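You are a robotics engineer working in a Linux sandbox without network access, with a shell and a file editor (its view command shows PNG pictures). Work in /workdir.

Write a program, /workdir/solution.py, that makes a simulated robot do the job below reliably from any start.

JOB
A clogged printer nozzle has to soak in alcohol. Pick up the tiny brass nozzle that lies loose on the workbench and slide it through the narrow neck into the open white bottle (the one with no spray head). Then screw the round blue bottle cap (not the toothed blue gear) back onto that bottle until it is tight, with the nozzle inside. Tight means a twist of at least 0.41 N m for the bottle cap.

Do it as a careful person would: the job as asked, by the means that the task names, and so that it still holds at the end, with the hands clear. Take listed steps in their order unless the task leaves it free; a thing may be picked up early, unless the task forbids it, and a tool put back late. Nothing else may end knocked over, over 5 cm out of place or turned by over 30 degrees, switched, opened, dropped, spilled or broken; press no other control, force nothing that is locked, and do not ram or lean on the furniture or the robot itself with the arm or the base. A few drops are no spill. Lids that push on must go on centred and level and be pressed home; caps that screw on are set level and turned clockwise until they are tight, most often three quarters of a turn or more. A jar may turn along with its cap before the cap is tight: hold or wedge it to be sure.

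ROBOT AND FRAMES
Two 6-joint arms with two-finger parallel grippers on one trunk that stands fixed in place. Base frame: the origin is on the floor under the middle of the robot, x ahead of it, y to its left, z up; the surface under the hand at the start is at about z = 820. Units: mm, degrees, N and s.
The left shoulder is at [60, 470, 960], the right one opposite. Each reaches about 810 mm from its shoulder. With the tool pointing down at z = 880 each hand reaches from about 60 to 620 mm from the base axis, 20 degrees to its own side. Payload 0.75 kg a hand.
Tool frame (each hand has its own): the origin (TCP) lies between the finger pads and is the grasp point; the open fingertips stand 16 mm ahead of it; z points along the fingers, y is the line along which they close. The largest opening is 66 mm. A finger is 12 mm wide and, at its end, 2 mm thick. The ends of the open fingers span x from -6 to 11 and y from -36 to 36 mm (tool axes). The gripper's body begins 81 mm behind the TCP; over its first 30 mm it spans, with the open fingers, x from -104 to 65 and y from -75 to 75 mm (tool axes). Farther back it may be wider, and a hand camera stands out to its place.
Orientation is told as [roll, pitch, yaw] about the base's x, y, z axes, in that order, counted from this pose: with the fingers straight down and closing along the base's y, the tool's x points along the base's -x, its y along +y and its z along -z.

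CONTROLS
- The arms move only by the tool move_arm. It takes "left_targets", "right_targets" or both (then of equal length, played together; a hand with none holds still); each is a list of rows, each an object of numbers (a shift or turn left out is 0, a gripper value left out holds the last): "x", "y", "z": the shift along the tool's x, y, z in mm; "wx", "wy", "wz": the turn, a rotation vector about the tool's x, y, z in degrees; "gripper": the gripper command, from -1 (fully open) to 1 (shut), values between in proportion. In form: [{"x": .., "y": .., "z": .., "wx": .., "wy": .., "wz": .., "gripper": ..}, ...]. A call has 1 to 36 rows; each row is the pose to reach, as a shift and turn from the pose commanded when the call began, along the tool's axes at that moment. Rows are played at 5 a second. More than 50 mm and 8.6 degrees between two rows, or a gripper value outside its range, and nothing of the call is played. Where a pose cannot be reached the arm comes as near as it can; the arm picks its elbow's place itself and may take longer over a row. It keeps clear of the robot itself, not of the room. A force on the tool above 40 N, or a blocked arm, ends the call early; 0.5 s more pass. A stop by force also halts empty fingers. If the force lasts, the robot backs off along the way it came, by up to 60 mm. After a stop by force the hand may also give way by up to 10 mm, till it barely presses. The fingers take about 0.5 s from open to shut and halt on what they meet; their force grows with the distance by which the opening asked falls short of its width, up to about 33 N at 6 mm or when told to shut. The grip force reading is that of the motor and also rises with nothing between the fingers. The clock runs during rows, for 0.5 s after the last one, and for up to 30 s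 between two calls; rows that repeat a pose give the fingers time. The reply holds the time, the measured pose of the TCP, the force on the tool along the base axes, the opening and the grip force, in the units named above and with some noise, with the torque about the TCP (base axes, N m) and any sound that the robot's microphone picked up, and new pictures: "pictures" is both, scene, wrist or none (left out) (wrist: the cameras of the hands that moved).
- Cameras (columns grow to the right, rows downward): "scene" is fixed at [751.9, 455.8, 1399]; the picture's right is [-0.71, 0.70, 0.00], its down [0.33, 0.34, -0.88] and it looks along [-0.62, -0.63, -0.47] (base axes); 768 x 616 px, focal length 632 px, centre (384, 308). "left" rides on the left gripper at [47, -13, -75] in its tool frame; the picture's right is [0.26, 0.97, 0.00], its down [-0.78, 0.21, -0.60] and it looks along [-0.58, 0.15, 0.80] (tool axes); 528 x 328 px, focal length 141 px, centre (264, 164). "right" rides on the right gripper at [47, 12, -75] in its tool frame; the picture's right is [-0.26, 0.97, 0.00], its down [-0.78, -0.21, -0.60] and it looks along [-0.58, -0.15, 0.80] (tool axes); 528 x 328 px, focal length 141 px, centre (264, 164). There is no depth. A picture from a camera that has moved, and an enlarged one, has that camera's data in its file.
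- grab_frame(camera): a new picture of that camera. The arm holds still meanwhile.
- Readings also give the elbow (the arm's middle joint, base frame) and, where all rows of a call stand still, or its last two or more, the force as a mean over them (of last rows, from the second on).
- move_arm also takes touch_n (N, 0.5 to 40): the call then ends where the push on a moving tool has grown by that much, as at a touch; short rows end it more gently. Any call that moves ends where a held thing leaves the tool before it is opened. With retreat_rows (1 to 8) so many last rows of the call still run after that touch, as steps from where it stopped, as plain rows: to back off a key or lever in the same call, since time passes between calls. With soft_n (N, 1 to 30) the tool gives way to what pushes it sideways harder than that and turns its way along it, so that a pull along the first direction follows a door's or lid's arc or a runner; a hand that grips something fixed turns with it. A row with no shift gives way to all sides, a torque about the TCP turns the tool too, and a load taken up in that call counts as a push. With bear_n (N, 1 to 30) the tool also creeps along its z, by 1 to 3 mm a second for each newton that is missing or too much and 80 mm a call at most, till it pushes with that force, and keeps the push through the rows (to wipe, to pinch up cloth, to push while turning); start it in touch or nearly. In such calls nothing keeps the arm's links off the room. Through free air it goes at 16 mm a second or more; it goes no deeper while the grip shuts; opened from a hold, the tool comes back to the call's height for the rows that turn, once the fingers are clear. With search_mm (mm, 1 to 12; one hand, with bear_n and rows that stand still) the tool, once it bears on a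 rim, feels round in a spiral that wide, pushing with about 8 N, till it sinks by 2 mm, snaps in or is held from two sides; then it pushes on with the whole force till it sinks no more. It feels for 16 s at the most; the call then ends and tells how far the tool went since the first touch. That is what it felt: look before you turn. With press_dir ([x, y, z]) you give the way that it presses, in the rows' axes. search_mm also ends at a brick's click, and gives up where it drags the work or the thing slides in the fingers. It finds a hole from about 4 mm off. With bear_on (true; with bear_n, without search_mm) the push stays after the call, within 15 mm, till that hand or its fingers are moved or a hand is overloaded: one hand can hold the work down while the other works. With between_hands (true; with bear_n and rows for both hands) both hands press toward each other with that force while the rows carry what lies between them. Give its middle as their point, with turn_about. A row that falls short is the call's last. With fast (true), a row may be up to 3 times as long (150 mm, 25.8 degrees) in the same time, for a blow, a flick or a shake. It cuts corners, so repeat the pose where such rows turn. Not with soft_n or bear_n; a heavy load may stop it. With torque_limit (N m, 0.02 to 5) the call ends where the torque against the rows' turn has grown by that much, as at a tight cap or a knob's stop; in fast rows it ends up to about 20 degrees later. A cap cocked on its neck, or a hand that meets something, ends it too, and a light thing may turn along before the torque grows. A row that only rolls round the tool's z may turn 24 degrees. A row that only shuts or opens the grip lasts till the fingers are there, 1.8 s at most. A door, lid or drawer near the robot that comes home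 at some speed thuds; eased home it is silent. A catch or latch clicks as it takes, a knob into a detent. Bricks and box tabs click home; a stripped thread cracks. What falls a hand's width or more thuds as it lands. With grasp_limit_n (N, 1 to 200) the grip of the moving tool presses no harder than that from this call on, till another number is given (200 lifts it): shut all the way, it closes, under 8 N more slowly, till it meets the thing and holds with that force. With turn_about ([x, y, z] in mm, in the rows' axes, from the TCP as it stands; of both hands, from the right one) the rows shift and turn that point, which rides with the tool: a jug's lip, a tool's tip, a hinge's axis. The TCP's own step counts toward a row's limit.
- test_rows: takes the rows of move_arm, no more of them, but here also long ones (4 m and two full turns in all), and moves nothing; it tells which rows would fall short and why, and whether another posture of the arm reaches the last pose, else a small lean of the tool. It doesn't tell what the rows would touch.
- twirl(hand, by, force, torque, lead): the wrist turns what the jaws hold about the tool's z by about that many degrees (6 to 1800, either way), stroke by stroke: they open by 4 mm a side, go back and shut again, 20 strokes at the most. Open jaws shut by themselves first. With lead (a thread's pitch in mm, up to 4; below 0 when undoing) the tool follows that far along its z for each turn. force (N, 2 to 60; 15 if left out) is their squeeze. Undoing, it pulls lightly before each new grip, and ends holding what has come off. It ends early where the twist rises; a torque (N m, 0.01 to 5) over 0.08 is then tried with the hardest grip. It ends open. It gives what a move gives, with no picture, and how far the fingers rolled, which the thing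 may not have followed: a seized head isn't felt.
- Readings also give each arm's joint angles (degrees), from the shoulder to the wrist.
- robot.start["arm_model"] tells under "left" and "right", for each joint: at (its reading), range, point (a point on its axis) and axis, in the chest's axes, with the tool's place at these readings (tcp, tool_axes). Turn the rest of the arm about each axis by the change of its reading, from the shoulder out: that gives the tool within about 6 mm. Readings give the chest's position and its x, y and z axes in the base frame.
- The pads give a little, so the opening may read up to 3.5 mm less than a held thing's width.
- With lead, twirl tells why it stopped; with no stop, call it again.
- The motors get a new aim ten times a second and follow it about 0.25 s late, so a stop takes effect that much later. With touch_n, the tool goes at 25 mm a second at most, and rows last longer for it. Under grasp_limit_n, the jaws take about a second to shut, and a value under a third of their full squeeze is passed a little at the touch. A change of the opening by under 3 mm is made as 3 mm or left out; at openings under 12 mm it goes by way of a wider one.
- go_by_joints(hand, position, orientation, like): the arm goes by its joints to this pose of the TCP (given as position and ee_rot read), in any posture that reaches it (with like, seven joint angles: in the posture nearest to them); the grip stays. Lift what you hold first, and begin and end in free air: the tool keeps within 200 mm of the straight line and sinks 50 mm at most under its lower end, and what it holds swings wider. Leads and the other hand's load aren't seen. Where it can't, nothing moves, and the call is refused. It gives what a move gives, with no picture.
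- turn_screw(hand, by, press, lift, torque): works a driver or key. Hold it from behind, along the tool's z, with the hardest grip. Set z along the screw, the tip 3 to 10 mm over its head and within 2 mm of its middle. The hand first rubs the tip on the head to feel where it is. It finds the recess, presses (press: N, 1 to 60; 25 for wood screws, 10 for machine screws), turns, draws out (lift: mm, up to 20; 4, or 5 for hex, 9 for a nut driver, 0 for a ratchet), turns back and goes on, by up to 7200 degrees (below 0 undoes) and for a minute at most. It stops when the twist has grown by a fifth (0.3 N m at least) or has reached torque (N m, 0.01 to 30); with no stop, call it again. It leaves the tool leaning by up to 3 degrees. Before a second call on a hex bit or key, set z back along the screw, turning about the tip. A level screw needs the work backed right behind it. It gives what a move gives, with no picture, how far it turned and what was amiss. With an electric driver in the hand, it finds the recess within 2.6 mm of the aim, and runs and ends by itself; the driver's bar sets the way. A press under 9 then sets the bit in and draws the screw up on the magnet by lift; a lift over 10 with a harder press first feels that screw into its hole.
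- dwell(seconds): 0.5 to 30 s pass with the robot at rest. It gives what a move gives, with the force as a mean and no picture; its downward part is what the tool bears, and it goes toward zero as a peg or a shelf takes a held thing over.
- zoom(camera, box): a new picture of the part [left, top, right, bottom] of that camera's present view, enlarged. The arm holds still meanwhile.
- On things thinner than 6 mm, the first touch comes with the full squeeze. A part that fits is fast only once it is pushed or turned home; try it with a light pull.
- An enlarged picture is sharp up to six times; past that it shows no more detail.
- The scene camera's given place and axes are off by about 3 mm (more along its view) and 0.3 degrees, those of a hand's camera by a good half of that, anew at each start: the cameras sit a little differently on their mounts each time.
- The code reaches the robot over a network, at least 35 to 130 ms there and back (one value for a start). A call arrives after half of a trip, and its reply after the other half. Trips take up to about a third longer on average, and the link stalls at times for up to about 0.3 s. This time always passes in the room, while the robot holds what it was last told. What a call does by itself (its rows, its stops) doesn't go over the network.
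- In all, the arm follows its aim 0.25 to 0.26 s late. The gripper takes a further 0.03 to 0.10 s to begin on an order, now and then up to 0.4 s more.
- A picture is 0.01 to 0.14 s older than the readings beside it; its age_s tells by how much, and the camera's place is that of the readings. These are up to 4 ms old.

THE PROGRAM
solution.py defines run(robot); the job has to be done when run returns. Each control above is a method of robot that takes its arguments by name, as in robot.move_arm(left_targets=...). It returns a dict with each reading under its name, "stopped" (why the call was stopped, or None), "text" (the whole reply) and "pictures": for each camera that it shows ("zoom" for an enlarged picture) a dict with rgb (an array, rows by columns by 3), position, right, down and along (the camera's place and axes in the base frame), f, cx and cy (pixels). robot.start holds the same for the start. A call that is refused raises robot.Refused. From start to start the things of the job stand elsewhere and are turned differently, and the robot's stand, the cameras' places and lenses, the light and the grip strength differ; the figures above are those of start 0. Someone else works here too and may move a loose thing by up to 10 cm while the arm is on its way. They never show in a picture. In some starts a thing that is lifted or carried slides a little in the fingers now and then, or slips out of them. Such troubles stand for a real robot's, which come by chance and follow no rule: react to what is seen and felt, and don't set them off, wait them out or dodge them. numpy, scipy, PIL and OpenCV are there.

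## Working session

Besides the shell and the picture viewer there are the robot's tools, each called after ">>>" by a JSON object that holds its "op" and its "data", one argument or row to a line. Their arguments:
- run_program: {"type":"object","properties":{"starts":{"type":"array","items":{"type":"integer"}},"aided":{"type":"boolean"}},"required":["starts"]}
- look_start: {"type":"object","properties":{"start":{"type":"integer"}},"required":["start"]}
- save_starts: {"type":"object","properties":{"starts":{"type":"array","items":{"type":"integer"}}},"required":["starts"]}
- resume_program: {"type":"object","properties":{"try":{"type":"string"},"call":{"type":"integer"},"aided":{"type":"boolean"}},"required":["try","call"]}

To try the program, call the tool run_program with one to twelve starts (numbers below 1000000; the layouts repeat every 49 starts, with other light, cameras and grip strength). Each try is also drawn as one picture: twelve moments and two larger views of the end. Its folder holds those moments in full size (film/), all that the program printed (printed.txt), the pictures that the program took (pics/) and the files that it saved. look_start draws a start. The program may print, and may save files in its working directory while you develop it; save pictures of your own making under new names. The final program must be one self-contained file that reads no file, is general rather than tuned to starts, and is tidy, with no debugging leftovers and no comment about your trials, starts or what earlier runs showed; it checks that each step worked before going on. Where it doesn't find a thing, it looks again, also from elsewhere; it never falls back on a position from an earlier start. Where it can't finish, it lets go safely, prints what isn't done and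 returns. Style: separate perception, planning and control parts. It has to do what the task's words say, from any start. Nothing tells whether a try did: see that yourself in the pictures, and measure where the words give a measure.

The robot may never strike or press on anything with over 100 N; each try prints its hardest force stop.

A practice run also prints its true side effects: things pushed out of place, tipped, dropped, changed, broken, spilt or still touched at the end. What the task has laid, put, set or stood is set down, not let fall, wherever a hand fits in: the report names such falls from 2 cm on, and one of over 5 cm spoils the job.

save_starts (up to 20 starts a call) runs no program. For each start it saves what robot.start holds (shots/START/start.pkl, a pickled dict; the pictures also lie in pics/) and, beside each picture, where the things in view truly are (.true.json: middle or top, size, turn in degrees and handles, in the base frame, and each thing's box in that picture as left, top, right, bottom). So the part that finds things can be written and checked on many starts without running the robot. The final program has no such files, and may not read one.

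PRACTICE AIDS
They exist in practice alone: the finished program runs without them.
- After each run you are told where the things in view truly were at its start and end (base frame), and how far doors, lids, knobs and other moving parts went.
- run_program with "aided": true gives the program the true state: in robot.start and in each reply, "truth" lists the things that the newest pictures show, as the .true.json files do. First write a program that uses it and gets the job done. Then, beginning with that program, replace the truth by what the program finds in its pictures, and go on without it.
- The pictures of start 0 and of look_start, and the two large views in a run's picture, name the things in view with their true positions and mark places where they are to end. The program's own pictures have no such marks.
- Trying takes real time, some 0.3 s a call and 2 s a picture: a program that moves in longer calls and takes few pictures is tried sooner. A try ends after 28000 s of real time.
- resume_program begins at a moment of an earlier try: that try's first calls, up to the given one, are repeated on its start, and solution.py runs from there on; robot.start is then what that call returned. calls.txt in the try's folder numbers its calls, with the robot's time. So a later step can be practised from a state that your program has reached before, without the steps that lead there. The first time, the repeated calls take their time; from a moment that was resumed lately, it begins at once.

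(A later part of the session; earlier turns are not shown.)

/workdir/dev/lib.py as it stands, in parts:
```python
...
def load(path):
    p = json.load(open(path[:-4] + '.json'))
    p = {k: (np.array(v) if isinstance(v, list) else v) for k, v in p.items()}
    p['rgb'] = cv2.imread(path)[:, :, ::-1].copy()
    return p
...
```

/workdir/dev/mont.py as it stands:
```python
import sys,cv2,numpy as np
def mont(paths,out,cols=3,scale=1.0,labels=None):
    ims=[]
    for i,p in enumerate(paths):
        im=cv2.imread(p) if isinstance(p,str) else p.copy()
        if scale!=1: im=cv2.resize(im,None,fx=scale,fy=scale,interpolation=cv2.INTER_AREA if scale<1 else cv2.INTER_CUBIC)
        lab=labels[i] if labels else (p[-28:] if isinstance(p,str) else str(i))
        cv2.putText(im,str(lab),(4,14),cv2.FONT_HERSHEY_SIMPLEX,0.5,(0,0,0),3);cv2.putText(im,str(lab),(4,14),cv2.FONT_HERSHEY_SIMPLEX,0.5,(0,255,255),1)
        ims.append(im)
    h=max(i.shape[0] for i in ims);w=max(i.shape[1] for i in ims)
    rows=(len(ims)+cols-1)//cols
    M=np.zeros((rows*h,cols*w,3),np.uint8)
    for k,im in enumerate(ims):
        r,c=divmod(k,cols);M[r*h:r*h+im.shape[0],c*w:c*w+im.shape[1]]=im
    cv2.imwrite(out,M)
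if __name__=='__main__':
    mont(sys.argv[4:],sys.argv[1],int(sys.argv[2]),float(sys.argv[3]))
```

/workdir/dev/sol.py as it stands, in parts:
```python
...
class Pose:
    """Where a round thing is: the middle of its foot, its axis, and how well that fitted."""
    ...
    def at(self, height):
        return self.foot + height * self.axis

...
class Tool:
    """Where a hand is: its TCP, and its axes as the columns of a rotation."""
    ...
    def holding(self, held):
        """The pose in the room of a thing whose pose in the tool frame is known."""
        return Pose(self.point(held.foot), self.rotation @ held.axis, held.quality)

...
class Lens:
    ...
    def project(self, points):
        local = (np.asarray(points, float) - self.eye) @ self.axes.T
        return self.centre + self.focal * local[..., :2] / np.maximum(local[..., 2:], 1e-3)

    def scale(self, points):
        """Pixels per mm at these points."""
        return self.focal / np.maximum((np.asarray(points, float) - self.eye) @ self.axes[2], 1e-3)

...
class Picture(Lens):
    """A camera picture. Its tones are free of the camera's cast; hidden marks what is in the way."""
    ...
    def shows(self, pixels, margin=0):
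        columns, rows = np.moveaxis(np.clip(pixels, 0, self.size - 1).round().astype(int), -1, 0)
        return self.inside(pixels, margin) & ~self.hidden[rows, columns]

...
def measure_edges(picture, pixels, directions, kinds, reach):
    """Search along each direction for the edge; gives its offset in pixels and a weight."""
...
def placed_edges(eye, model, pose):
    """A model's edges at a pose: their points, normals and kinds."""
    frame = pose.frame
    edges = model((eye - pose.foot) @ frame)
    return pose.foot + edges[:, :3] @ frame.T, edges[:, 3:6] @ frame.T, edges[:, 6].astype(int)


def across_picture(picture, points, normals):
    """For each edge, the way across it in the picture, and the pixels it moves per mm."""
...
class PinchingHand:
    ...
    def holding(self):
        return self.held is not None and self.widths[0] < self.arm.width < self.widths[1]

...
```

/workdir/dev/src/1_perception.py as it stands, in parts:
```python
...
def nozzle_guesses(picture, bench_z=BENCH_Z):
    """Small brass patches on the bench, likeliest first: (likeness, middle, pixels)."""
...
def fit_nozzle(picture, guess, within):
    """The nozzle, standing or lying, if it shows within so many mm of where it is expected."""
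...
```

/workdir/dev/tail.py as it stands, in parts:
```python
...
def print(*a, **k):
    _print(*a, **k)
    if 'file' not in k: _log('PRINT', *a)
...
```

```bash
cd /workdir/dev; cat tail.py build.sh dbg.py plan_test.py
```

```text
# ---------------- development wrapper (not part of the final file) ----------------
import sys as _sys, pickle as _pickle, os as _os, functools as _ft, traceback as _tb, time as _time
np.set_printoptions(precision=1, suppress=True, linewidth=220)
_LOG = open('log.txt', 'w', buffering=1)
_S = dict(n=0, t=0, calls=0, truth={}, fits=[], depth=0)
def _log(*a): print('[%5.1f c%d]' % (_S['t'], _S['calls']), '  ' * _S['depth'], *a, file=_LOG)
def _fmt(x):
    if isinstance(x, Pose): return 'Pose(%s %s q%.2f)' % (x.foot, (x.axis * 57.3), x.quality)
    if isinstance(x, Tool): return 'Tool(%s z%s)' % (x.position, x.rotation[:, 2] * 57.3)
    if isinstance(x, Arm): return x.side
    if isinstance(x, (tuple, list)): return '(' + ', '.join(_fmt(y) for y in x[:4]) + ')'
    if isinstance(x, np.ndarray): return str(x) if x.size <= 6 else ('R[z%s x%s]' % (x[:, 2] * 57.3, x[:, 0] * 57.3) if x.shape == (3, 3) else 'arr')
    if isinstance(x, (float, np.floating)): return '%.2f' % x
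    if isinstance(x, (str, int, bool)) or x is None: return str(x)
    return '.'
class _Robot:
    def __init__(s, r): s._r = r; s.start = r.start; s.Refused = r.Refused
    def __getattr__(s, name):
        def call(**kw):
            r = getattr(s._r, name)(**kw); _S['calls'] += 1; _S['t'] = r.get('t', _S['t'])
            for t in r.get('truth') or []:
                if t['name'] in ('alcohol bottle', 'bottle cap', 'brass nozzle'):
                    now = (t['centre'], t.get('tilt'), t.get('yaw'))
                    if name in ('zoom', 'grab_frame') and _S['truth'].get(t['name']) != now: _S['truth'][t['name']] = now; _log('   TRUE', t['name'], *now)
            for l in r.get('text', '').split('\n'):
                if l.startswith(('heard', 'stopped', 'the right tool', 'the left tool')) or 'short' in l: _log('   TEXT', l[:200])
            return r
        return call
def _wrap(owner, name, enter=False, extra=None):
    f = getattr(owner, name) if not isinstance(owner, dict) else owner[name]
    @_ft.wraps(f)
    def g(*a, **k):
        if enter: _log('>', name, *[_fmt(x) for x in a if _fmt(x) != '.']); _S['depth'] += 1
        try: r = f(*a, **k)
        except StepFailed as e:
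            if enter: _log('!!', name, e)
            raise
        finally:
            if enter: _S['depth'] -= 1
        if extra: extra(a, k, r)
        elif not enter or r is not None: _log('=', name, _fmt(r))
        return r
    if isinstance(owner, dict): owner[name] = g
    else: setattr(owner, name, g)
def _keep(name):
    def extra(a, k, r):
        p = a[0]; _S['n'] += 1
        d = dict(p.__dict__); d['rgb'] = cv2.imencode('.png', p.rgb.astype(np.uint8))[1]; d['hidden'] = np.packbits(p.hidden)
        conv = lambda x: ('Pose', x.foot, x.axis, x.quality) if isinstance(x, Pose) else ('Tool', x.position, x.rotation) if isinstance(x, Tool) else x.__name__ if callable(x) else x
        _S['fits'].append((name, d, [conv(x) for x in a[1:]], k, conv(r)))
        _log('=', name, '#%d' % (_S['n'] - 1), 'scene' if p.size[0] > 600 else 'hand', _fmt(r),
             *(['moved', r.at(r.axis[2] > 0.7 and name == 'fit_bottle' and 170 or 8) - a[1].at(name == 'fit_bottle' and 170 or 8)] if isinstance(r, Pose) and isinstance(a[1], Pose) else []))
    return extra
for _n in ('fit_bottle', 'fit_cap', 'fit_nozzle', 'camera_offset', 'fit_held', 'cap_depth'): _wrap(globals(), _n, extra=_keep(_n))
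for _n in ('plan_nozzle_grasp', 'plan_cap_grasp', 'plan_seating', 'plan_capping_place', 'plan_place_aside'): _wrap(globals(), _n)
for _c, _ns in ((Job, 'pick_up put_nozzle_in screw_cap_on step_back'), (BottleHand, 'take grip carry set_down leave make_room put_back'),
                (PinchingHand, 'pick put_down'), (NozzleHand, 'slide_into_bottle'), (CapHand, 'seat release grip_on_neck tighten check_seat'),
                (Search, 'find_bottle confirm_bottle find_cap find_nozzle')):
    for _n in _ns.split(): _wrap(_c, _n, enter=True)
def _clut(a, k, r):
    im = np.full((800, 500), 255, np.uint8)
    for q in r: cv2.rectangle(im, (int(q[0] - 153), int(397 - q[1])), (int(q[0] - 147), int(403 - q[1])), 0, -1)
    cv2.circle(im, (int(a[2].foot[0] - 150), int(400 - a[2].foot[1])), 33, 128, 2); cv2.imwrite('clutter%d.png' % _S['calls'], im)
_wrap(globals(), 'cluttered_points', extra=_clut)
def _moved(a, k, r):
    sh, ro = a[0].tool.step_to(a[1]); _log('  move', a[0].side[0], 'to', a[1].position, 'err', a[0].tool.position - a[1].position, 'rot %.1f' % length(ro), 'w', a[0].width, 'q', a[0].joints.round())
_wrap(Arm, 'move', extra=_moved)
_wrap(Arm, 'grip', extra=lambda a, k, r: _log('  grip', a[0].side[0], a[1], '->', r, 'force', a[0].reading('grip_force')))
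_wrap(Arm, 'press', extra=_moved)
_see = CapHand.see_neck
def _see2(self, *a):
    b = _see(self, *a); c = self.arm.tool.holding(self.held)
    _log('  CAP-NECK', (c.foot - b.at(178)) @ b.frame, 'tilt', turn_of(swing(b.axis, c.axis))[:2]); return b
CapHand.see_neck = _see2
_wrap(BottleHand, 'slid', extra=lambda a, k, r: _log('  slid', r, _fmt(a[0].held)))
_wrap(Arm, 'roll', extra=lambda a, k, r: _log('  roll', a[1], 'at %.0f' % a[0].roll_angle, 'twist %.2f' % a[0].twist, _fmt(a[0].tool), 'w', a[0].width, 'LM', a[0].link.readings['left_moment'][2], r or ''))
_run = run
_print = print
def print(*a, **k):
    _print(*a, **k)
    if 'file' not in k: _log('PRINT', *a)
def run(robot):
    t0 = _time.process_time(); _S['aided'] = 'truth' in robot.start
    try: _run(_Robot(robot))
    except Exception: _log(_tb.format_exc()); print(_tb.format_exc()[-600:])
    _pickle.dump(_S['fits'], open('fits.pkl', 'wb')); _log('cpu', _time.process_time() - t0)
cat /workdir/dev/src/[0-9]_*.py > /workdir/dev/sol.py
cat /workdir/dev/sol.py /workdir/dev/tail.py > /workdir/solution.py
import sys; sys.path.insert(0,'/workdir/dev')
import numpy as np, cv2, pickle, json, glob
import sol
from sol import *
from mont import mont
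np.set_printoptions(precision=2,suppress=True,linewidth=200)
def start(i):
    s=pickle.load(open(f'/workdir/shots/{i}/start.pkl','rb')); T={}
    for c in ['scene','left','right']:
        for t in json.load(open(f'/workdir/shots/{i}/pics/000_{c}.true.json'))['things']: T.setdefault(t['name'],t)
    return s,T
def loadpic(path):
    p=json.load(open(path[:-4]+'.json')); p['rgb']=cv2.imread(path)[:,:,::-1].copy(); return p
def rundir(n): return glob.glob('/workdir/runs/%03d_*'%int(n))[0]
def unconv(x):
    if isinstance(x,tuple) and x and x[0]=='Pose': return Pose(*x[1:])
    if isinstance(x,tuple) and x and x[0]=='Tool': return Tool(*x[1:])
    if isinstance(x,str) and hasattr(sol,x): return getattr(sol,x)
    return x
def fits(n):
    out=[]
    for name,d,a,k,r in pickle.load(open(rundir(n)+'/fits.pkl','rb')):
        p=Picture.__new__(Picture); p.__dict__.update(d)
        p.rgb=cv2.imdecode(d['rgb'],1).astype(np.float32); p.hidden=np.unpackbits(d['hidden'])[:p.rgb.shape[0]*p.rgb.shape[1]].reshape(p.rgb.shape[:2])>0
        out.append((name,p,[unconv(x) for x in a],k,unconv(r)))
    return out
def overlay(pic, items, size=520, box=None, whole=False, dots=True):
    allp=[]
    for m,pose in items:
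        points,normals,kinds=placed_edges(pic.eye,m,pose); sh=pic.shows(pic.project(points),3)
        allp.append((points[sh],normals[sh],kinds[sh],pic.project(points[sh])))
    P=np.vstack([a[3] for a in allp]) if allp else np.zeros((0,2))
    if box is None:
        if len(P)==0 or whole: P=np.array([[0,0],pic.size-1.]); f=0.5
        else: f=0.62
        lo,hi=P.min(0),P.max(0); c=(lo+hi)/2; h=max((hi-lo).max()*f,12)
    else: c,h=np.array(box[:2]),box[2]
    k=size/(2*h)
    M=np.array([[k,0,size/2-k*c[0]],[0,k,size/2-k*c[1]]])
    rgb=pic.rgb.copy(); edge=pic.hidden^ndimage.binary_erosion(pic.hidden,border_value=1); rgb[edge]=(255,0,255)
    im=cv2.warpAffine(np.ascontiguousarray(rgb[:,:,::-1]).astype(np.uint8),M,(size,size),flags=cv2.INTER_CUBIC)
    for (m,pose),(points,normals,kinds,pixels) in zip(items,allp):
        if len(points)==0 or not dots: continue
        fin=max(2.0,0.6*float(pic.scale(pose.foot)))
        f,w=measure_edges(pic,pixels,across_picture(pic,points,normals)[0],kinds,fin)
        for p,a,b in zip(pixels,f,w):
            u=M@np.r_[p,1]
            col=(0,255,0) if b>0.3 and abs(a)<0.55*fin else ((0,200,255) if b>0.3 else (0,0,255))
            cv2.circle(im,(int(u[0]*8),int(u[1]*8)),10,col,-1,cv2.LINE_AA,3)
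    return im
MODEL={'fit_bottle':'bottle_edges','fit_cap':'cap_edges','fit_nozzle':'nozzle_edges'}
def show(F,idx,size=420,cols=3,whole=False,out='/workdir/dev/m1.png'):
    ims=[]
    for i in idx:
        name,p,a,k,r=F[i]
        if name=='camera_offset': ims.append(overlay(p,[],size)); continue
        m=a[0] if name=='fit_pose' else getattr(sol,MODEL[name])
        g=a[1] if name=='fit_pose' else a[0]
        ims.append(overlay(p,[(m,r if r is not None else g)],size,whole=whole or r is None))
    mont(ims,out,cols,labels=['%d %s %s'%(i,F[i][0],'NONE' if F[i][4] is None else '') for i in idx])
if __name__=='__main__':
    show(fits(sys.argv[1]),[int(x) for x in sys.argv[2].split(',')],int(sys.argv[3]) if len(sys.argv)>3 else 420,whole=len(sys.argv)>4)
from dbg import *
import time
np.set_printoptions(precision=0)
ims=[]
for i in range(35):
    s,T=start(i); K=[Kinematics(s,x) for x in ('left','right')]
    n=Pose(np.r_[T['brass nozzle']['centre'][:2],820.],UP); b=Pose(np.r_[T['alcohol bottle']['centre'][:2],820.],UP)
    P={c:Picture(s['pictures'][c]) for c in ('scene','left','right')}
    g=cap_guesses(P['right']); lamp=T['lamp head']['centre'] if 'lamp head' in T else None
    trig=T.get('spray bottle trigger'); spray=np.array(trig['centre'])+[7,-30,0] if trig else np.array([2000,0,0.])
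    cap=Pose(np.r_[T['bottle cap']['centre'][:2],820.] if 'bottle cap' in T else np.r_[spray[:2]-[240,140],820.],UP)
    def sg(t,o):
        p=t.point(hand_points(o)); return np.hypot(np.maximum(np.hypot(*(p[:,:2]-spray[:2]).T)-45,0),np.maximum(p[:,2]-1045,0)).min()
    t0=time.time(); out=[]
    f=lambda k,R,p: '(%d,%d)'%(round((azimuth_of(R[:,2])-k.azimuth(p)+180)%360-180),round(angle_between(R[:,2],-UP)))
    c,R,k,nm=min([(*plan_nozzle_grasp(k,n,b),k,nm) for k,nm in zip(K,'LR')],key=lambda x:x[0])
    cl=cluttered_points(P['scene'],[P['left'],P['right']],b)
    if np.isfinite(c):
        c2,R2=plan_drop(drop_postures(k,b),n.axis@R); t=nozzle_grasp(n,R)
        out.append('%s %.1f %s %s sg %d %d'%(nm,c,f(k,R,n.foot),f(k,R2,b.foot),sg(t,32),sg(nozzle_drop(b,t.held(n),R2),32)))
    if c>4: out.append('ASIDE %.1f %s'%plan_place_aside(K[0],b,n,cl))
    if cap.foot[0]<1000:
        c,R=plan_cap_grasp(K[1],cap,b); out.append('cap %.1f %s'%(c,f(K[1],R,cap.foot) if angle_between(R[:,2],-UP)>1 else ''))
        if c>4: out.append('ASIDE %.1f %s'%plan_place_aside(K[0],b,cap,cl))
        cl2=cl[np.linalg.norm(cl-cap.foot,axis=1)>45]
    else: cl2=cl
    c,pl=plan_capping_place(K[0],K[1],b,cl2)
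    print(i,' | '.join(out),'spot %.1f'%c,pl[:2],'sg %d'%sg(bottle_grasp(b,K[0].azimuth(b.foot)),66),round(time.time()-t0,1))
    im=np.full((800,500,3),255,np.uint8)
    for q in cl: cv2.rectangle(im,(int(q[0]-153),int(397-q[1])),(int(q[0]-147),int(403-q[1])),(0,0,0),-1)
    for q,col in((b.foot,(255,0,0)),(pl,(0,0,255))): cv2.circle(im,(int(q[0]-150),int(400-q[1])),33,col,3)
    ims.append(im)
mont(ims,'m1.png',12,0.25)
```

```bash
cd /workdir/dev; sed -n 222,272p src/1_perception.py; sh build.sh
```

```text
    if kind == CAP_EDGE:
        return np.maximum(edge_likeness(BLUE_EDGE, inner, outer), 0.5 * ramp(np.abs(warmer) + np.abs(brighter), 0.05, 0.2))
    if kind == WHITE_EDGE:
        white = ramp(warmth, 0.45, 0.3) * ramp(warmth, -0.35, -0.2) * ramp(shade, -1.3, -0.9)
        return ramp(np.abs(warmer) + 0.5 * np.abs(brighter), 0.04, 0.16) * white
    if kind == MOUTH_EDGE:
        return ramp(brighter, 0.04, 0.25) * ramp(np.abs(outer[..., 0] - 0.05), 0.35, 0.2) * (1 - blueness(inner))
    if kind == SHADE_EDGE:
        return ramp(-brighter, 0.03, 0.15) * blueness(inner) * ramp(outer[..., 0], 0.0, -0.2)
    if kind == BRASS_EDGE:
        return ramp(-yellower, 0.1, 0.35) * ramp(yellow, 0.35, 0.55)
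    return ramp(brighter, 0.15, 0.5) * ramp(shade, -0.6, -0.9)


def likenesses(kinds, inner, outer):
    """Edge likeness for rows of candidates, each row with its own kind of edge."""
    result = np.zeros(inner.shape[:-1])
    for kind in np.unique(kinds):
        result[kinds == kind] = edge_likeness(kind, inner[kinds == kind], outer[kinds == kind])
    return result


def measure_edges(picture, pixels, directions, kinds, reach):
    """Search along each direction for the edge; gives its offset in pixels and a weight."""
    step = max(0.5, reach / 14)
    gap = int(round(max(1.5 / step, 0.25 * reach / step, 2)))
    offsets = np.arange(-int(reach / step) - gap - 1, int(reach / step) + gap + 2) * step
    colours = sample(picture.blurred(max(0.7, 0.7 * step)), pixels[:, None] + offsets[:, None] * directions[:, None])
    tones = picture.tones(colours)
    slope = np.linalg.norm(colours[:, 2:] - colours[:, :-2], axis=-1)[:, gap - 1:1 - gap]
    likely = likenesses(kinds, tones[:, :-2 * gap], tones[:, 2 * gap:])[:, 1:-1]
    offsets = offsets[gap + 1:-gap - 1]
    left, middle, right = slope[:, :-2], slope[:, 1:-1], slope[:, 2:]
    peaks = (middle >= left) & (middle > right) & (middle > 2.0)
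    scores = peaks * likely * np.sqrt(middle) * np.exp(-(offsets / reach) ** 2)
    best = np.arange(len(pixels)), scores.argmax(axis=1)
    curvature = np.minimum(left[best] - 2 * middle[best] + right[best], -1e-6)
    found = offsets[best[1]] + step * np.clip(0.5 * (left[best] - right[best]) / curvature, -1, 1)
    return found, likely[best] * (scores[best] > 0)


def placed_edges(eye, model, pose):
    """A model's edges at a pose: their points, normals and kinds."""
    frame = pose.frame
    edges = model((eye - pose.foot) @ frame)
    return pose.foot + edges[:, :3] @ frame.T, edges[:, 3:6] @ frame.T, edges[:, 6].astype(int)


def across_picture(picture, points, normals):
    """For each edge, the way across it in the picture, and the pixels it moves per mm."""
    sight = unit(points - picture.eye)
```

>>> {"op": "run_program", "data": {
  "starts": [6,15,9],
  "aided": true
}}

```text
start 6: the program ran to its end; ended at 242 s after 199 calls; force stops 0; side effects: none; picture: runs/020_start6/film.png
truly, at the start (base frame, mm): brass nozzle middle [384.0, 169.0, 830.0], turned 12.0 degrees; alcohol bottle middle [444.0, -29.0, 909.0], turned -34.0 degrees; lamp head middle [544.0, -660.0, 977.0], turned to -0.0 degrees (shut 0.0, open 60.0); test cube middle [380.0, 241.0, 830.0], turned -90.0 degrees; spray bottle trigger middle [593.0, 0.0, 1000.0], turned to -0.0 degrees (shut 0.0, open 20.0); bottle cap middle [360.0, -170.0, 828.0], turned -90.0 degrees
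truly, at the end (base frame, mm): alcohol bottle middle [444.0, -30.0, 909.0], turned -35.0 degrees; test cube middle [380.0, 241.0, 830.0], turned -90.0 degrees; caliper slider middle [539.0, 431.0, 830.0], slid to -0.0 (shut 0.0, open 130.0); lamp head middle [544.0, -660.0, 977.0], turned to -0.0 degrees (shut 0.0, open 60.0); filament curl middle [530.0, 510.0, 827.0], turned 150.0 degrees; printed panel middle [575.0, 325.0, 830.0], turned -97.0 degrees; bottle cap middle [444.0, -30.0, 994.0], turned -158.0 degrees; digital caliper middle [604.0, 424.0, 823.0], turned 0.0 degrees; lamp plug middle [658.0, -425.0, 867.0], turned -90.0 degrees; printer plug middle [658.0, -310.0, 867.0], turned -90.0 degrees; sanding block middle [560.0, 195.0, 835.0], turned 22.0 degrees; dryer plug middle [658.0, -195.0, 867.0], turned -90.0 degrees
truly, parts that move: lamp head turns from 0 (shut) to 60 (open) degrees: -0 at the start, -0 to -0 on the way, -0 at the end; spray bottle trigger turns from 0 (shut) to 20 (open) degrees: -0 at the start, -0 to -0 on the way, -0 at the end; caliper slider slides from 0 (shut) to 130 (open) mm: -0 at the start, -0 to -0 on the way, -0 at the end
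The nozzle is in the bottle, and the cap is on tight.

start 15: the program ran to its end; ended at 69 s after 66 calls; force stops 0; side effects: none; picture: runs/020_start15/film.png
truly, at the start (base frame, mm): brass nozzle middle [284.0, 257.0, 830.0], turned -141.0 degrees; alcohol bottle middle [412.0, 21.0, 909.0], turned -178.0 degrees; lamp head middle [544.0, -660.0, 977.0], turned to -0.0 degrees (shut 0.0, open 60.0); spray bottle trigger middle [593.0, 0.0, 1000.0], turned to -0.0 degrees (shut 0.0, open 20.0); test cube middle [380.0, 325.0, 830.0], turned -90.0 degrees; lamp neck middle [549.0, -780.0, 986.0], turned to -0.1 degrees (shut 0.0, open 50.0); bottle cap middle [360.0, -170.0, 828.0], turned -90.0 degrees
truly, at the end (base frame, mm): brass nozzle middle [284.0, 257.0, 830.0], turned -141.0 degrees; alcohol bottle middle [412.0, 21.0, 909.0], turned -178.0 degrees; test cube middle [380.0, 325.0, 830.0], turned -90.0 degrees; bottle cap middle [360.0, -170.0, 828.0], turned -90.0 degrees; caliper slider middle [539.0, 431.0, 830.0], slid to -0.0 (shut 0.0, open 130.0); lamp head middle [544.0, -660.0, 977.0], turned to -0.0 degrees (shut 0.0, open 60.0); printed panel middle [575.0, 325.0, 830.0], turned -97.0 degrees; filament curl middle [530.0, 510.0, 827.0], turned 150.0 degrees; digital caliper middle [604.0, 424.0, 823.0], turned 0.0 degrees; lamp plug middle [658.0, -425.0, 867.0], turned -90.0 degrees; printer plug middle [658.0, -310.0, 867.0], turned -90.0 degrees; sanding block middle [560.0, 195.0, 835.0], turned 22.0 degrees; dryer plug middle [658.0, -195.0, 867.0], turned -90.0 degrees
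truly, parts that move: lamp head turns from 0 (shut) to 60 (open) degrees: -0 at the start, -0 to -0 on the way, -0 at the end; spray bottle trigger turns from 0 (shut) to 20 (open) degrees: -0 at the start, -0 to -0 on the way, -0 at the end; lamp neck turns from 0 (shut) to 50 (open) degrees: -0.1 at the start, -0.1 to -0.1 on the way, -0.1 at the end; caliper slider slides from 0 (shut) to 130 (open) mm: -0 at the start, -0 to -0 on the way, -0 at the end
Setback: the nozzle is not where it was.
Setback: the nozzle is not where it was.
Setback: the nozzle is not where it was.
Setback: the nozzle is not where it was.
Setback: the nozzle is not where it was.
Setback: the nozzle is not where it was.
Not done: the nozzle is not in the bottle, and the cap is not on.

start 9: the program ran to its end; ended at 239 s after 180 calls; force stops 0; side effects: none; picture: runs/020_start9/film.png
truly, at the start (base frame, mm): brass nozzle middle [371.0, 217.0, 830.0], turned -161.0 degrees; alcohol bottle middle [304.0, -16.0, 909.0], turned -143.0 degrees; bottle cap middle [360.0, -220.0, 828.0], turned -90.0 degrees; spray bottle trigger middle [593.0, -50.0, 1000.0], turned to -0.0 degrees (shut 0.0, open 20.0); test cube middle [380.0, 262.0, 830.0], turned -90.0 degrees; filament curl middle [530.0, 460.0, 827.0], turned 150.0 degrees; caliper slider middle [539.0, 381.0, 830.0], slid to -0.0 (shut 0.0, open 130.0); alcohol spray bottle middle [600.0, -80.0, 932.0], turned -76.0 degrees
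truly, at the end (base frame, mm): alcohol bottle middle [305.0, -17.0, 909.0], turned -144.0 degrees; test cube middle [380.0, 262.0, 830.0], turned -90.0 degrees; bottle cap middle [305.0, -17.0, 994.0], turned -174.0 degrees; printer plug middle [658.0, -360.0, 867.0], turned -90.0 degrees; lamp plug middle [658.0, -475.0, 867.0], turned -90.0 degrees; lamp head middle [544.0, -710.0, 977.0], turned to -0.0 degrees (shut 0.0, open 60.0); dryer plug middle [658.0, -245.0, 867.0], turned -90.0 degrees; sanding block middle [560.0, 145.0, 835.0], turned 22.0 degrees; spray bottle trigger middle [593.0, -50.0, 1000.0], turned to -0.0 degrees (shut 0.0, open 20.0)
truly, parts that move: spray bottle trigger turns from 0 (shut) to 20 (open) degrees: -0 at the start, -0 to -0 on the way, -0 at the end; caliper slider slides from 0 (shut) to 130 (open) mm: -0 at the start, -0 to -0 on the way, -0 at the end; lamp head turns from 0 (shut) to 60 (open) degrees: -0 at the start, -0 to -0 on the way, -0 at the end
The nozzle is in the bottle, and the cap is on tight.
```

```bash
cd /workdir/dev; head -50 ../runs/020_start15/log.txt | cut -c1-220
cat > dbg.py <<'EOF'
import sys; sys.path.insert(0,'/workdir/dev')
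import numpy as np, cv2, pickle, json, glob
import sol
from sol import *
from mont import mont
np.set_printoptions(precision=2,suppress=True,linewidth=200)
def start(i):
    s=pickle.load(open(f'/workdir/shots/{i}/start.pkl','rb')); T={}
    for c in ['scene','left','right']:
        for t in json.load(open(f'/workdir/shots/{i}/pics/000_{c}.true.json'))['things']: T.setdefault(t['name'],t)
    return s,T
def loadpic(path):
    p=json.load(open(path[:-4]+'.json')); p['rgb']=cv2.imread(path)[:,:,::-1].copy(); return p
def rundir(n):
    n=str(n)
    if '_' in n: a,b=n.split('_'); return '/workdir/runs/%03d_start%s'%(int(a),b)
    return glob.glob('/workdir/runs/%03d_*'%int(n))[0]
def unconv(x):
    if isinstance(x,tuple) and x and x[0]=='Pose': return Pose(*x[1:])
    if isinstance(x,tuple) and x and x[0]=='Tool': return Tool(*x[1:])
    if isinstance(x,str) and hasattr(sol,x): return getattr(sol,x)
    return x
def fits(n):
    out=[]
    for name,d,a,k,r in pickle.load(open(rundir(n)+'/fits.pkl','rb')):
        p=Picture.__new__(Picture); p.__dict__.update(d)
        p.rgb=cv2.imdecode(d['rgb'],1).astype(np.float32); p.hidden=np.unpackbits(d['hidden'])[:p.rgb.shape[0]*p.rgb.shape[1]].reshape(p.rgb.shape[:2])>0
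        out.append((name,p,[unconv(x) for x in a],k,unconv(r)))
    return out
def overlay(pic, items, size=520, box=None, whole=False, dots=True):
    allp=[]
    for m,pose in items:
        points,normals,kinds=placed_edges(pic.eye,m,pose); sh=pic.shows(pic.project(points),3)
        allp.append((points[sh],normals[sh],kinds[sh],pic.project(points[sh])))
    P=np.vstack([a[3] for a in allp]) if allp else np.zeros((0,2))
    if box is None:
        if len(P)==0 or whole: P=np.array([[0,0],pic.size-1.]); f=0.5
        else: f=0.62
        lo,hi=P.min(0),P.max(0); c=(lo+hi)/2; h=max((hi-lo).max()*f,12)
    else: c,h=np.array(box[:2]),box[2]
    k=size/(2*h)
    M=np.array([[k,0,size/2-k*c[0]],[0,k,size/2-k*c[1]]])
    rgb=pic.rgb.copy(); edge=pic.hidden^ndimage.binary_erosion(pic.hidden,border_value=1); rgb[edge]=(255,0,255)
    im=cv2.warpAffine(np.ascontiguousarray(rgb[:,:,::-1]).astype(np.uint8),M,(size,size),flags=cv2.INTER_CUBIC)
    for (m,pose),(points,normals,kinds,pixels) in zip(items,allp):
        if len(points)==0 or not dots: continue
        fin=max(2.0,0.6*float(pic.scale(pose.foot)))
        f,w=measure_edges(pic,pixels,across_picture(pic,points,normals)[0],kinds,fin)
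        for p,a,b in zip(pixels,f,w):
            u=M@np.r_[p,1]
            col=(0,255,0) if b>0.3 and abs(a)<0.55*fin else ((0,200,255) if b>0.3 else (0,0,255))
            cv2.circle(im,(int(u[0]*8),int(u[1]*8)),10,col,-1,cv2.LINE_AA,3)
    return im
def items(f):
    name,p,a,k,r=f
    if name=='camera_offset': return []
    if name=='fit_bottle': return [(a[2],r if r is not None else a[0])]
    if name=='fit_cap': return [(cap_edges,r if r is not None else a[0])]
    if name=='fit_nozzle': return [(nozzle_edges,r if r is not None else a[0])]
    if name=='fit_held': return [(a[0],a[1].holding(r if r is not None else a[2]))]
    if name=='cap_depth': return [(held_cap_edges,Pose(a[0].at(178-(r if r is not None else 12)),a[0].axis))]
    return []
def show(F,idx,size=420,cols=3,whole=False,out='/workdir/dev/m1.png',dots=True):
    ims=[overlay(F[i][1],items(F[i]),size,whole=whole or F[i][4] is None,dots=dots) for i in idx]
    mont(ims,out,cols,labels=['%d %s %s'%(i,F[i][0],'NONE' if F[i][4] is None else '') for i in idx])
if __name__=='__main__':
    o=sys.argv[4] if len(sys.argv)>4 else ''
    show(fits(sys.argv[1]),[int(x) for x in sys.argv[2].split(',')],int(sys.argv[3]) if len(sys.argv)>3 else 420,whole='w' in o,dots='n' not in o)
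EOF
```

```text
[  0.0 c0]  > put_nozzle_in
[  0.0 c0]    > find_bottle
[  0.0 c1]         TRUE brass nozzle [284.0, 257.0, 830.0] 0 -141.0
[  0.0 c1]         TRUE alcohol bottle [412.0, 21.0, 909.0] 0 -178.0
[  0.0 c1]         TRUE bottle cap [360.0, -170.0, 828.0] 0 -90.0
[  0.0 c2]      = fit_bottle #0 scene Pose([413.1  14.8 818.8] [ 0.   0.4 57.3] q0.93) moved [-1.8  4.9 -1.2]
[  0.0 c2]    > pick_up (., .)
[  0.0 c2]      > find_nozzle
[  0.0 c4]        = fit_nozzle #1 scene Pose([285.6 248.  819.4] [-0.1 -0.2 57.3] q0.80) moved [ 1.6 -4.2 -0.6]
[  0.0 c4]      = find_nozzle Pose([286.1 246.6 820. ] [ 0.   0.  57.3] q0.00)
[  0.0 c4]      = plan_nozzle_grasp (0.67, R[z[  7.1  -7.  -56.4] x[-40.1  39.7 -10. ]])
[  0.0 c4]      = plan_nozzle_grasp (inf, None)
[  0.0 c4]      = plan_nozzle_grasp (0.67, R[z[  7.1  -7.  -56.4] x[-40.1  39.7 -10. ]])
[  0.0 c4]      = plan_nozzle_grasp (inf, None)
[  6.2 c6]        move r to [ 336.1 -380.4 1125. ] err [-0.  -0.2  0.3] rot 0.3 w 66.0 q [ 18. -15.  94.  -0.  96.   0.]
[  6.2 c6]      = plan_nozzle_grasp (0.67, R[z[  7.1  -7.  -56.4] x[-40.1  39.7 -10. ]])
[  6.2 c6]      > pick Pose([286.1 246.6 820. ] [ 0.   0.  57.3] q0.00)
[  7.7 c7]          grip l 32.0 -> 32.0 force 0.0
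[ 11.0 c8]        > confirm_bottle left
[ 11.0 c9]          = fit_bottle #2 scene Pose([413.1  14.8 818.8] [ 0.   0.4 57.3] q0.93) moved [-0.9  3.5 -1.2]
[ 11.0 c10]        = fit_nozzle #3 hand None
[ 11.0 c10]        !! pick the nozzle is not where it was
[ 11.0 c10]      !! pick_up the nozzle is not where it was
[ 11.0 c10]    !! put_nozzle_in the nozzle is not where it was
[ 11.0 c10]  PRINT Setback: the nozzle is not where it was.
[ 11.0 c10]  > step_back
[ 11.0 c10]    > release
[ 11.0 c10]    > leave
[ 17.4 c14]        move l to [ 336.1  380.4 1125. ] err [-1.3  0.8  1.2] rot 0.2 w 32.0 q [ 18. -16.  94.   0.  96.  -0.]
[ 17.4 c14]  > put_nozzle_in
[ 17.4 c14]    > find_bottle
[ 17.4 c15]      = fit_bottle #4 scene Pose([413.   14.9 818.8] [ 0.1  0.4 57.3] q0.92) moved [-0.9  3.5 -1.2]
[ 17.4 c15]    > pick_up (., .)
[ 17.4 c15]      > find_nozzle
[ 17.4 c17]        = fit_nozzle #5 scene Pose([285.6 248.  819.4] [-0.1 -0.2 57.3] q0.80) moved [ 1.9 -4.6 -0.6]
[ 17.4 c17]      = find_nozzle Pose([286.1 246.6 820. ] [ 0.   0.  57.3] q0.00)
[ 17.4 c17]      = plan_nozzle_grasp (0.67, R[z[  7.1  -7.  -56.4] x[-40.1  39.7 -10. ]])
[ 17.4 c17]      = plan_nozzle_grasp (inf, None)
[ 17.4 c17]      = plan_nozzle_grasp (0.67, R[z[  7.1  -7.  -56.4] x[-40.1  39.7 -10. ]])
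[ 17.4 c17]      = plan_nozzle_grasp (inf, None)
[ 17.4 c17]      = plan_nozzle_grasp (0.67, R[z[  7.1  -7.  -56.4] x[-40.1  39.7 -10. ]])
[ 17.4 c17]      > pick Pose([286.1 246.6 820. ] [ 0.   0.  57.3] q0.00)
[ 19.9 c18]          grip l 32.0 -> 32.0 force 0.0
[ 22.1 c19]        > confirm_bottle left
[ 22.1 c20]          = fit_bottle #6 scene Pose([413.   14.8 818.8] [ 0.   0.4 57.3] q0.93) moved [-0.9  3.4 -1.2]
[ 22.1 c21]        = fit_nozzle #7 hand None
[ 22.1 c21]        !! pick the nozzle is not where it was
[ 22.1 c21]      !! pick_up the nozzle is not where it was
[ 22.1 c21]    !! put_nozzle_in the nozzle is not where it was
[ 22.1 c21]  PRINT Setback: the nozzle is not where it was.
```

```bash
cd /workdir/dev; python dbg.py 20_15 3,7,11 500 w
```

```text
(no output)
```

View /workdir/dev/m1.png

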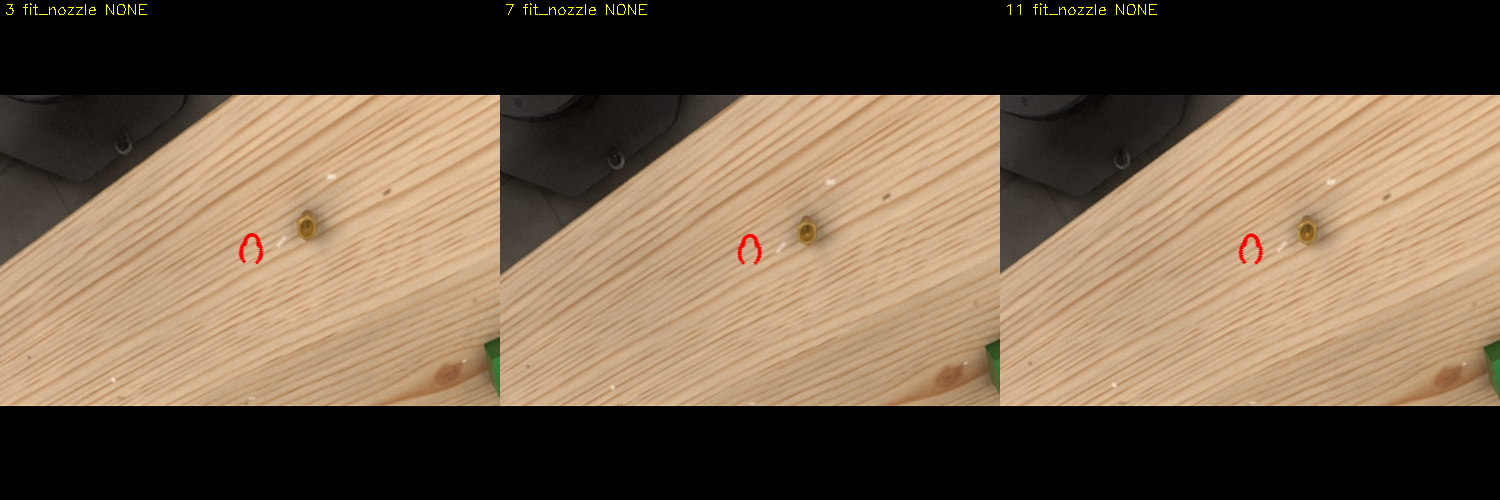

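```bash
cd /workdir/dev; cat > t.py <<'EOF'
from dbg import *
F=fits('20_15')
for i in (3,7):
    n,p,a,k,r=F[i]
    print(p.eye,[ (round(l,2),m,len(b)) for l,m,b in nozzle_guesses(p)], fit_nozzle(p,a[0],80))
EOF
python t.py; for s in 6 9; do grep -v "TRUE\|move\|fit_\|CAP-NECK" ../runs/020_start$s/log.txt | cut -c1-170 | awk 'NR>8' | head -90; done
```

```text
[ 233.31  281.46 1120.71] [(0.46, array([291.72, 270.74, 827.  ]), 335)] None
[ 234.46  276.74 1117.4 ] [(0.47, array([293.82, 270.6 , 827.  ]), 336)] None
[  0.0 c4]      = plan_nozzle_grasp (inf, None)
[  7.6 c7]      = plan_nozzle_grasp (0.89, R[z[ 14.4 -13.3 -53.8] x[-39.6  36.5 -19.6]])
[  7.6 c7]      > pick Pose([385.5 170.1 820. ] [ 0.   0.  57.3] q0.00)
[  9.0 c8]          grip l 32.0 -> 32.0 force 0.1
[ 12.1 c9]        > confirm_bottle left
[ 16.6 c14]        = camera_offset #4 hand [-0.9 -1.7  2.8]
[ 29.3 c28]          grip l 0 -> 6.8 force 32.9
[ 31.1 c30]    = pick_up .
[ 31.1 c30]    > slide_into_bottle
[ 36.4 c32]      > confirm_bottle left
[ 50.6 c47]        grip l 20 -> 19.8 force 0.0
[ 58.8 c56]  > screw_cap_on
[ 58.8 c56]    > find_bottle
[ 58.8 c57]    > pick_up (.)
[ 58.8 c57]      > find_cap
[ 58.8 c59]      = find_cap Pose([ 359.2 -171.5  820. ] [ 0.   0.  57.3] q0.00)
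[ 58.8 c59]      = plan_cap_grasp (0.06, R[z[  0.    0.  -57.3] x[-55.4 -14.8   0. ]])
[ 58.8 c59]      = plan_cap_grasp (0.06, R[z[  0.    0.  -57.3] x[-55.4 -14.8   0. ]])
[ 58.8 c59]      = plan_cap_grasp (0.06, R[z[  0.    0.  -57.3] x[-55.4 -14.8   0. ]])
[ 58.8 c59]      > pick Pose([ 359.2 -171.5  820. ] [ 0.   0.  57.3] q0.00)
[ 61.5 c60]          grip r 50.0 -> 50.0 force 0.0
[ 64.1 c61]        > confirm_bottle right
[ 68.5 c66]        = camera_offset #24 hand [ 0.3 -1.5 -1.3]
[ 82.9 c83]          grip r 0 -> 29.9 force 32.6
[ 84.7 c85]    = pick_up .
[ 91.5 c91]    = plan_capping_place (1.90, [ 370. -105.  820.])
[ 91.5 c91]    > take
[ 93.8 c92]        grip l 66.0 -> 65.6 force 0.2
[ 96.8 c93]      > confirm_bottle left
[111.6 c109]      > grip
[115.9 c111]          grip l 0 -> 60.5 force 32.9
[115.9 c112]    > carry [-74.8 -75.5   0. ]
[120.9 c116]        slid False Pose([112.5   0.1   1.9] [-57.1  -0.2  -4.6] q0.76)
[123.1 c118]        slid False Pose([112.6   0.1   1.9] [-57.1  -0.2  -4.6] q0.71)
[125.2 c120]        slid False Pose([112.6   0.2   1.8] [-57.1  -0.2  -4.6] q0.73)
[127.4 c122]        slid False Pose([112.6   0.1   1.9] [-57.1  -0.2  -4.7] q0.73)
[129.7 c124]        slid False Pose([112.6   0.1   1.9] [-57.1  -0.2  -4.7] q0.73)
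[129.7 c124]    > set_down
[135.2 c127]        grip l 66.0 -> 66.0 force 0.1
[135.2 c128]    > grip
[138.1 c130]        grip l 0 -> 60.6 force 32.7
[138.1 c131]    > seat
[138.1 c131]      = plan_seating (-0.52, R[z[  0.    0.  -57.3] x[54.  19.1  0. ]])
[161.3 c149]    > tighten
[163.5 c150]        roll 20.0 at -131 twist 0.05 Tool([ 365.4 -106.7 1006.8] z[ -1.9   1.3 -57.3]) w 29.9 LM -0.1 
[165.4 c151]        roll 20.0 at -111 twist 0.06 Tool([ 364.9 -106.3 1006.6] z[ -1.9   1.3 -57.3]) w 29.9 LM 0.01 
[167.4 c152]        roll 20.0 at -91 twist 0.06 Tool([ 364.9 -105.7 1006.5] z[ -1.9   1.5 -57.2]) w 29.9 LM 0.02 
[169.4 c153]        roll 20.0 at -71 twist 0.05 Tool([ 365.  -105.5 1006.3] z[ -1.9   1.4 -57.3]) w 29.9 LM -0.02 
[171.3 c154]        roll 20.0 at -51 twist 0.08 Tool([ 365.2 -105.5 1006.2] z[ -1.8   1.5 -57.3]) w 29.9 LM -0.01 
[173.3 c155]        roll 20.0 at -31 twist 0.09 Tool([ 365.7 -105.7 1006. ] z[ -1.8   1.5 -57.3]) w 29.9 LM -0.05 
[175.3 c156]        roll 20.0 at -11 twist 0.07 Tool([ 366.2 -105.9 1005.8] z[ -1.7   1.6 -57.3]) w 29.9 LM -0.05 
[177.3 c157]        roll 20.0 at 9 twist 0.09 Tool([ 366.8 -106.3 1005.5] z[ -1.8   1.7 -57.2]) w 29.9 LM -0.13 
[179.2 c158]        roll 20.0 at 29 twist 0.05 Tool([ 367.3 -106.6 1005.2] z[ -1.7   1.6 -57.3]) w 29.9 LM -0.11 
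[181.2 c159]        roll 20.0 at 49 twist 0.08 Tool([ 367.3 -107.  1004.9] z[ -1.9   1.6 -57.2]) w 29.9 LM -0.05 
[183.2 c160]        roll 20.0 at 69 twist 0.06 Tool([ 367.5 -107.3 1004.6] z[ -1.8   1.5 -57.3]) w 29.9 LM -0.12 
[185.1 c161]        roll 20.0 at 89 twist 0.05 Tool([ 367.8 -107.7 1004.3] z[ -1.8   1.5 -57.3]) w 29.9 LM -0.02 
[188.3 c162]        roll 20.0 at 107 twist 0.60 Tool([ 367.4 -108.  1004.2] z[ -1.9   1.3 -57.3]) w 29.9 LM -0.52 
[189.9 c163]        roll 5.0 at 112 twist 0.70 Tool([ 367.  -108.  1003.9] z[ -1.8   1.1 -57.3]) w 29.9 LM -0.55 
[189.9 c163]    > release
[192.4 c165]        grip r 50.0 -> 50.0 force 0.0
[194.4 c166]    > check_seat
[194.4 c169]      = cap_depth #62 hand 10.46
[204.4 c173]  > put_back
[204.4 c173]    > carry [73.5 76.3  0. ]
[210.1 c179]        slid False Pose([110.3  -0.    2.5] [-57.1  -0.1  -5. ] q0.60)
[213.6 c181]        slid False Pose([110.2  -0.2   2.7] [-57.1  -0.1  -5.2] q0.55)
[215.9 c183]        slid False Pose([110.2  -0.1   2.7] [-57.1  -0.1  -5.2] q0.57)
[218.6 c185]        slid False Pose([110.2  -0.1   2.8] [-57.1  -0.1  -5.2] q0.58)
[221.0 c187]        slid False Pose([110.8  -0.9   1.9] [-57.1   0.2  -4.8] q0.55)
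[221.0 c187]    > set_down
[226.6 c190]        grip l 66.0 -> 66.0 force 0.1
[226.6 c191]    > leave
[228.4 c192]        grip l 66.0 -> 66.0 force 0.0
[242.3 c199]  > put_down
[242.3 c199]  > put_down
[242.3 c199]  > put_down
[242.3 c199]  PRINT The nozzle is in the bottle, and the cap is on tight.
[242.3 c199]  cpu 24.65503359
[  0.0 c4]      = plan_nozzle_grasp (inf, None)
[ 10.3 c8]      = plan_nozzle_grasp (0.28, R[z[ 15.2 -12.4 -53.8] x[-41.8  34.  -19.6]])
[ 10.3 c8]      > pick Pose([372.2 216.4 820. ] [ 0.   0.  57.3] q0.00)
[ 11.8 c9]          grip l 32.0 -> 31.9 force 0.1
[ 14.9 c10]        > confirm_bottle left
[ 19.5 c15]        = camera_offset #4 hand [ 4.7 -0.5 -0.1]
[ 31.9 c26]          grip l 0 -> 6.8 force 33.0
[ 33.8 c28]    = pick_up .
[ 33.8 c28]    > slide_into_bottle
[ 39.9 c30]      > confirm_bottle left
[ 54.0 c44]        grip l 20 -> 19.8 force 0.1
[ 62.3 c52]  > screw_cap_on
[ 62.3 c52]    > find_bottle
[ 62.3 c53]    > pick_up (.)
[ 62.3 c53]      > find_cap
[ 62.3 c55]      = find_cap Pose([ 361.8 -222.5  820. ] [ 0.   0.  57.3] q0.00)
[ 62.3 c55]      = plan_cap_grasp (0.00, R[z[  0.    0.  -57.3] x[-44.3 -36.3   0. ]])
[ 62.3 c55]      = plan_cap_grasp (0.00, R[z[  0.    0.  -57.3] x[-44.3 -36.3   0. ]])
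[ 62.3 c55]      = plan_cap_grasp (0.00, R[z[  0.    0.  -57.3] x[-44.3 -36.3   0. ]])
[ 62.3 c55]      > pick Pose([ 361.8 -222.5  820. ] [ 0.   0.  57.3] q0.00)
[ 65.4 c56]          grip r 50.0 -> 49.9 force 0.1
[ 67.6 c57]        > confirm_bottle right
[ 72.3 c62]        = camera_offset #21 hand [ 3.6  2.7 -3.7]
[ 83.1 c72]          grip r 0 -> 30.0 force 33.2
[ 84.9 c74]    = pick_up .
[ 93.0 c81]    = plan_capping_place (0.73, [295. -60. 820.])
[ 93.0 c81]    > take
[ 95.5 c82]        grip l 66.0 -> 65.7 force 0.0
[ 98.7 c83]      > confirm_bottle left
[112.3 c97]      > grip
[116.6 c99]          grip l 0 -> 61.0 force 32.5
[116.6 c100]    > carry [ -9.3 -41.    0. ]
[120.4 c103]        slid False Pose([109.8  -0.4   3.2] [-57.1   0.4  -4.8] q0.85)
[122.7 c105]        slid False Pose([109.9  -0.4   3. ] [-57.1   0.4  -4.7] q0.84)
[124.9 c107]        slid False Pose([109.9  -0.4   3. ] [-57.1   0.4  -4.7] q0.83)
[124.9 c107]    > set_down
[130.7 c110]        grip l 66.0 -> 66.0 force 0.1
[130.7 c111]    > grip
[133.9 c113]        grip l 0 -> 61.2 force 32.7
[133.9 c114]    > seat
[133.9 c114]      = plan_seating (-0.60, R[z[  0.    0.  -57.3] x[49.6 28.7  0. ]])
[163.1 c137]    > tighten
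[165.4 c138]        roll 20.0 at -130 twist 0.10 Tool([ 297.7  -59.6 1004.1] z[  0.3  -2.3 -57.3]) w 30.0 LM 0.04 
[167.5 c139]        roll 20.0 at -110 twist 0.10 Tool([ 296.6  -59.1 1004.3] z[  0.2  -2.2 -57.3]) w 30.0 LM 0.03 
[169.5 c140]        roll 20.0 at -90 twist 0.07 Tool([ 295.8  -58.6 1004.3] z[  0.2  -2.1 -57.3]) w 30.0 LM 0.07 
[171.6 c141]        roll 20.0 at -70 twist 0.09 Tool([ 296.   -58.1 1004.5] z[  0.3  -1.9 -57.3]) w 30.0 LM -0.05 
[173.6 c142]        roll 20.0 at -50 twist 0.12 Tool([ 296.3  -58.1 1004.6] z[  0.4  -1.8 -57.3]) w 30.0 LM -0.04 
[175.6 c143]        roll 20.0 at -30 twist 0.07 Tool([ 297.1  -58.3 1005. ] z[  0.3  -1.8 -57.3]) w 30.0 LM -0.09 
[177.7 c144]        roll 20.0 at -10 twist 0.09 Tool([ 297.9  -59.  1005.5] z[  0.4  -1.7 -57.3]) w 30.0 LM -0.03 
[179.7 c145]        roll 20.0 at 10 twist 0.07 Tool([ 299.   -59.7 1005.4] z[  0.5  -1.8 -57.3]) w 30.0 LM 0.03 
[181.8 c146]        roll 20.0 at 30 twist 0.08 Tool([ 300.   -60.5 1005.2] z[  0.5  -1.8 -57.3]) w 30.0 LM 0.01 
[183.8 c147]        roll 20.0 at 50 twist 0.06 Tool([ 301.1  -61.5 1005.2] z[  0.4  -2.  -57.3]) w 30.0 LM -0.02 
[185.9 c148]        roll 20.0 at 70 twist 0.07 Tool([ 301.6  -62.3 1005.3] z[  0.6  -2.  -57.3]) w 30.0 LM 0.05 
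[187.9 c149]        roll 20.0 at 90 twist 0.05 Tool([ 302.   -62.7 1005. ] z[  0.7  -2.2 -57.3]) w 30.0 LM -0.03 
[191.1 c150]        roll 20.0 at 108 twist 0.63 Tool([ 301.2  -62.9 1004.7] z[  0.8  -2.4 -57.2]) w 30.0 LM -0.41 
[191.1 c150]    > release
[193.8 c152]        grip r 50.0 -> 49.9 force 0.0
[196.0 c153]    > check_seat
[196.0 c156]      = cap_depth #61 hand 10.70
[207.0 c160]  > put_back
[207.0 c160]    > carry [ 7.6 39.7  0. ]
[211.7 c164]        slid False Pose([108.6  -0.1   2.1] [-57.1   0.2  -4.2] q0.72)
[214.0 c166]        slid False Pose([108.9  -0.7   1.5] [-57.2   0.5  -4. ] q0.70)
[216.5 c168]        slid False Pose([108.8   0.3   1.6] [-57.2  -0.   -4. ] q0.68)
[216.5 c168]    > set_down
[222.7 c171]        grip l 66.0 -> 66.0 force 0.2
[222.7 c172]    > leave
[224.6 c173]        grip l 66.0 -> 66.0 force 0.0
[239.1 c180]  > put_down
[239.1 c180]  > put_down
[239.1 c180]  > put_down
[239.1 c180]  PRINT The nozzle is in the bottle, and the cap is on tight.
[239.1 c180]  cpu 20.26290933
```

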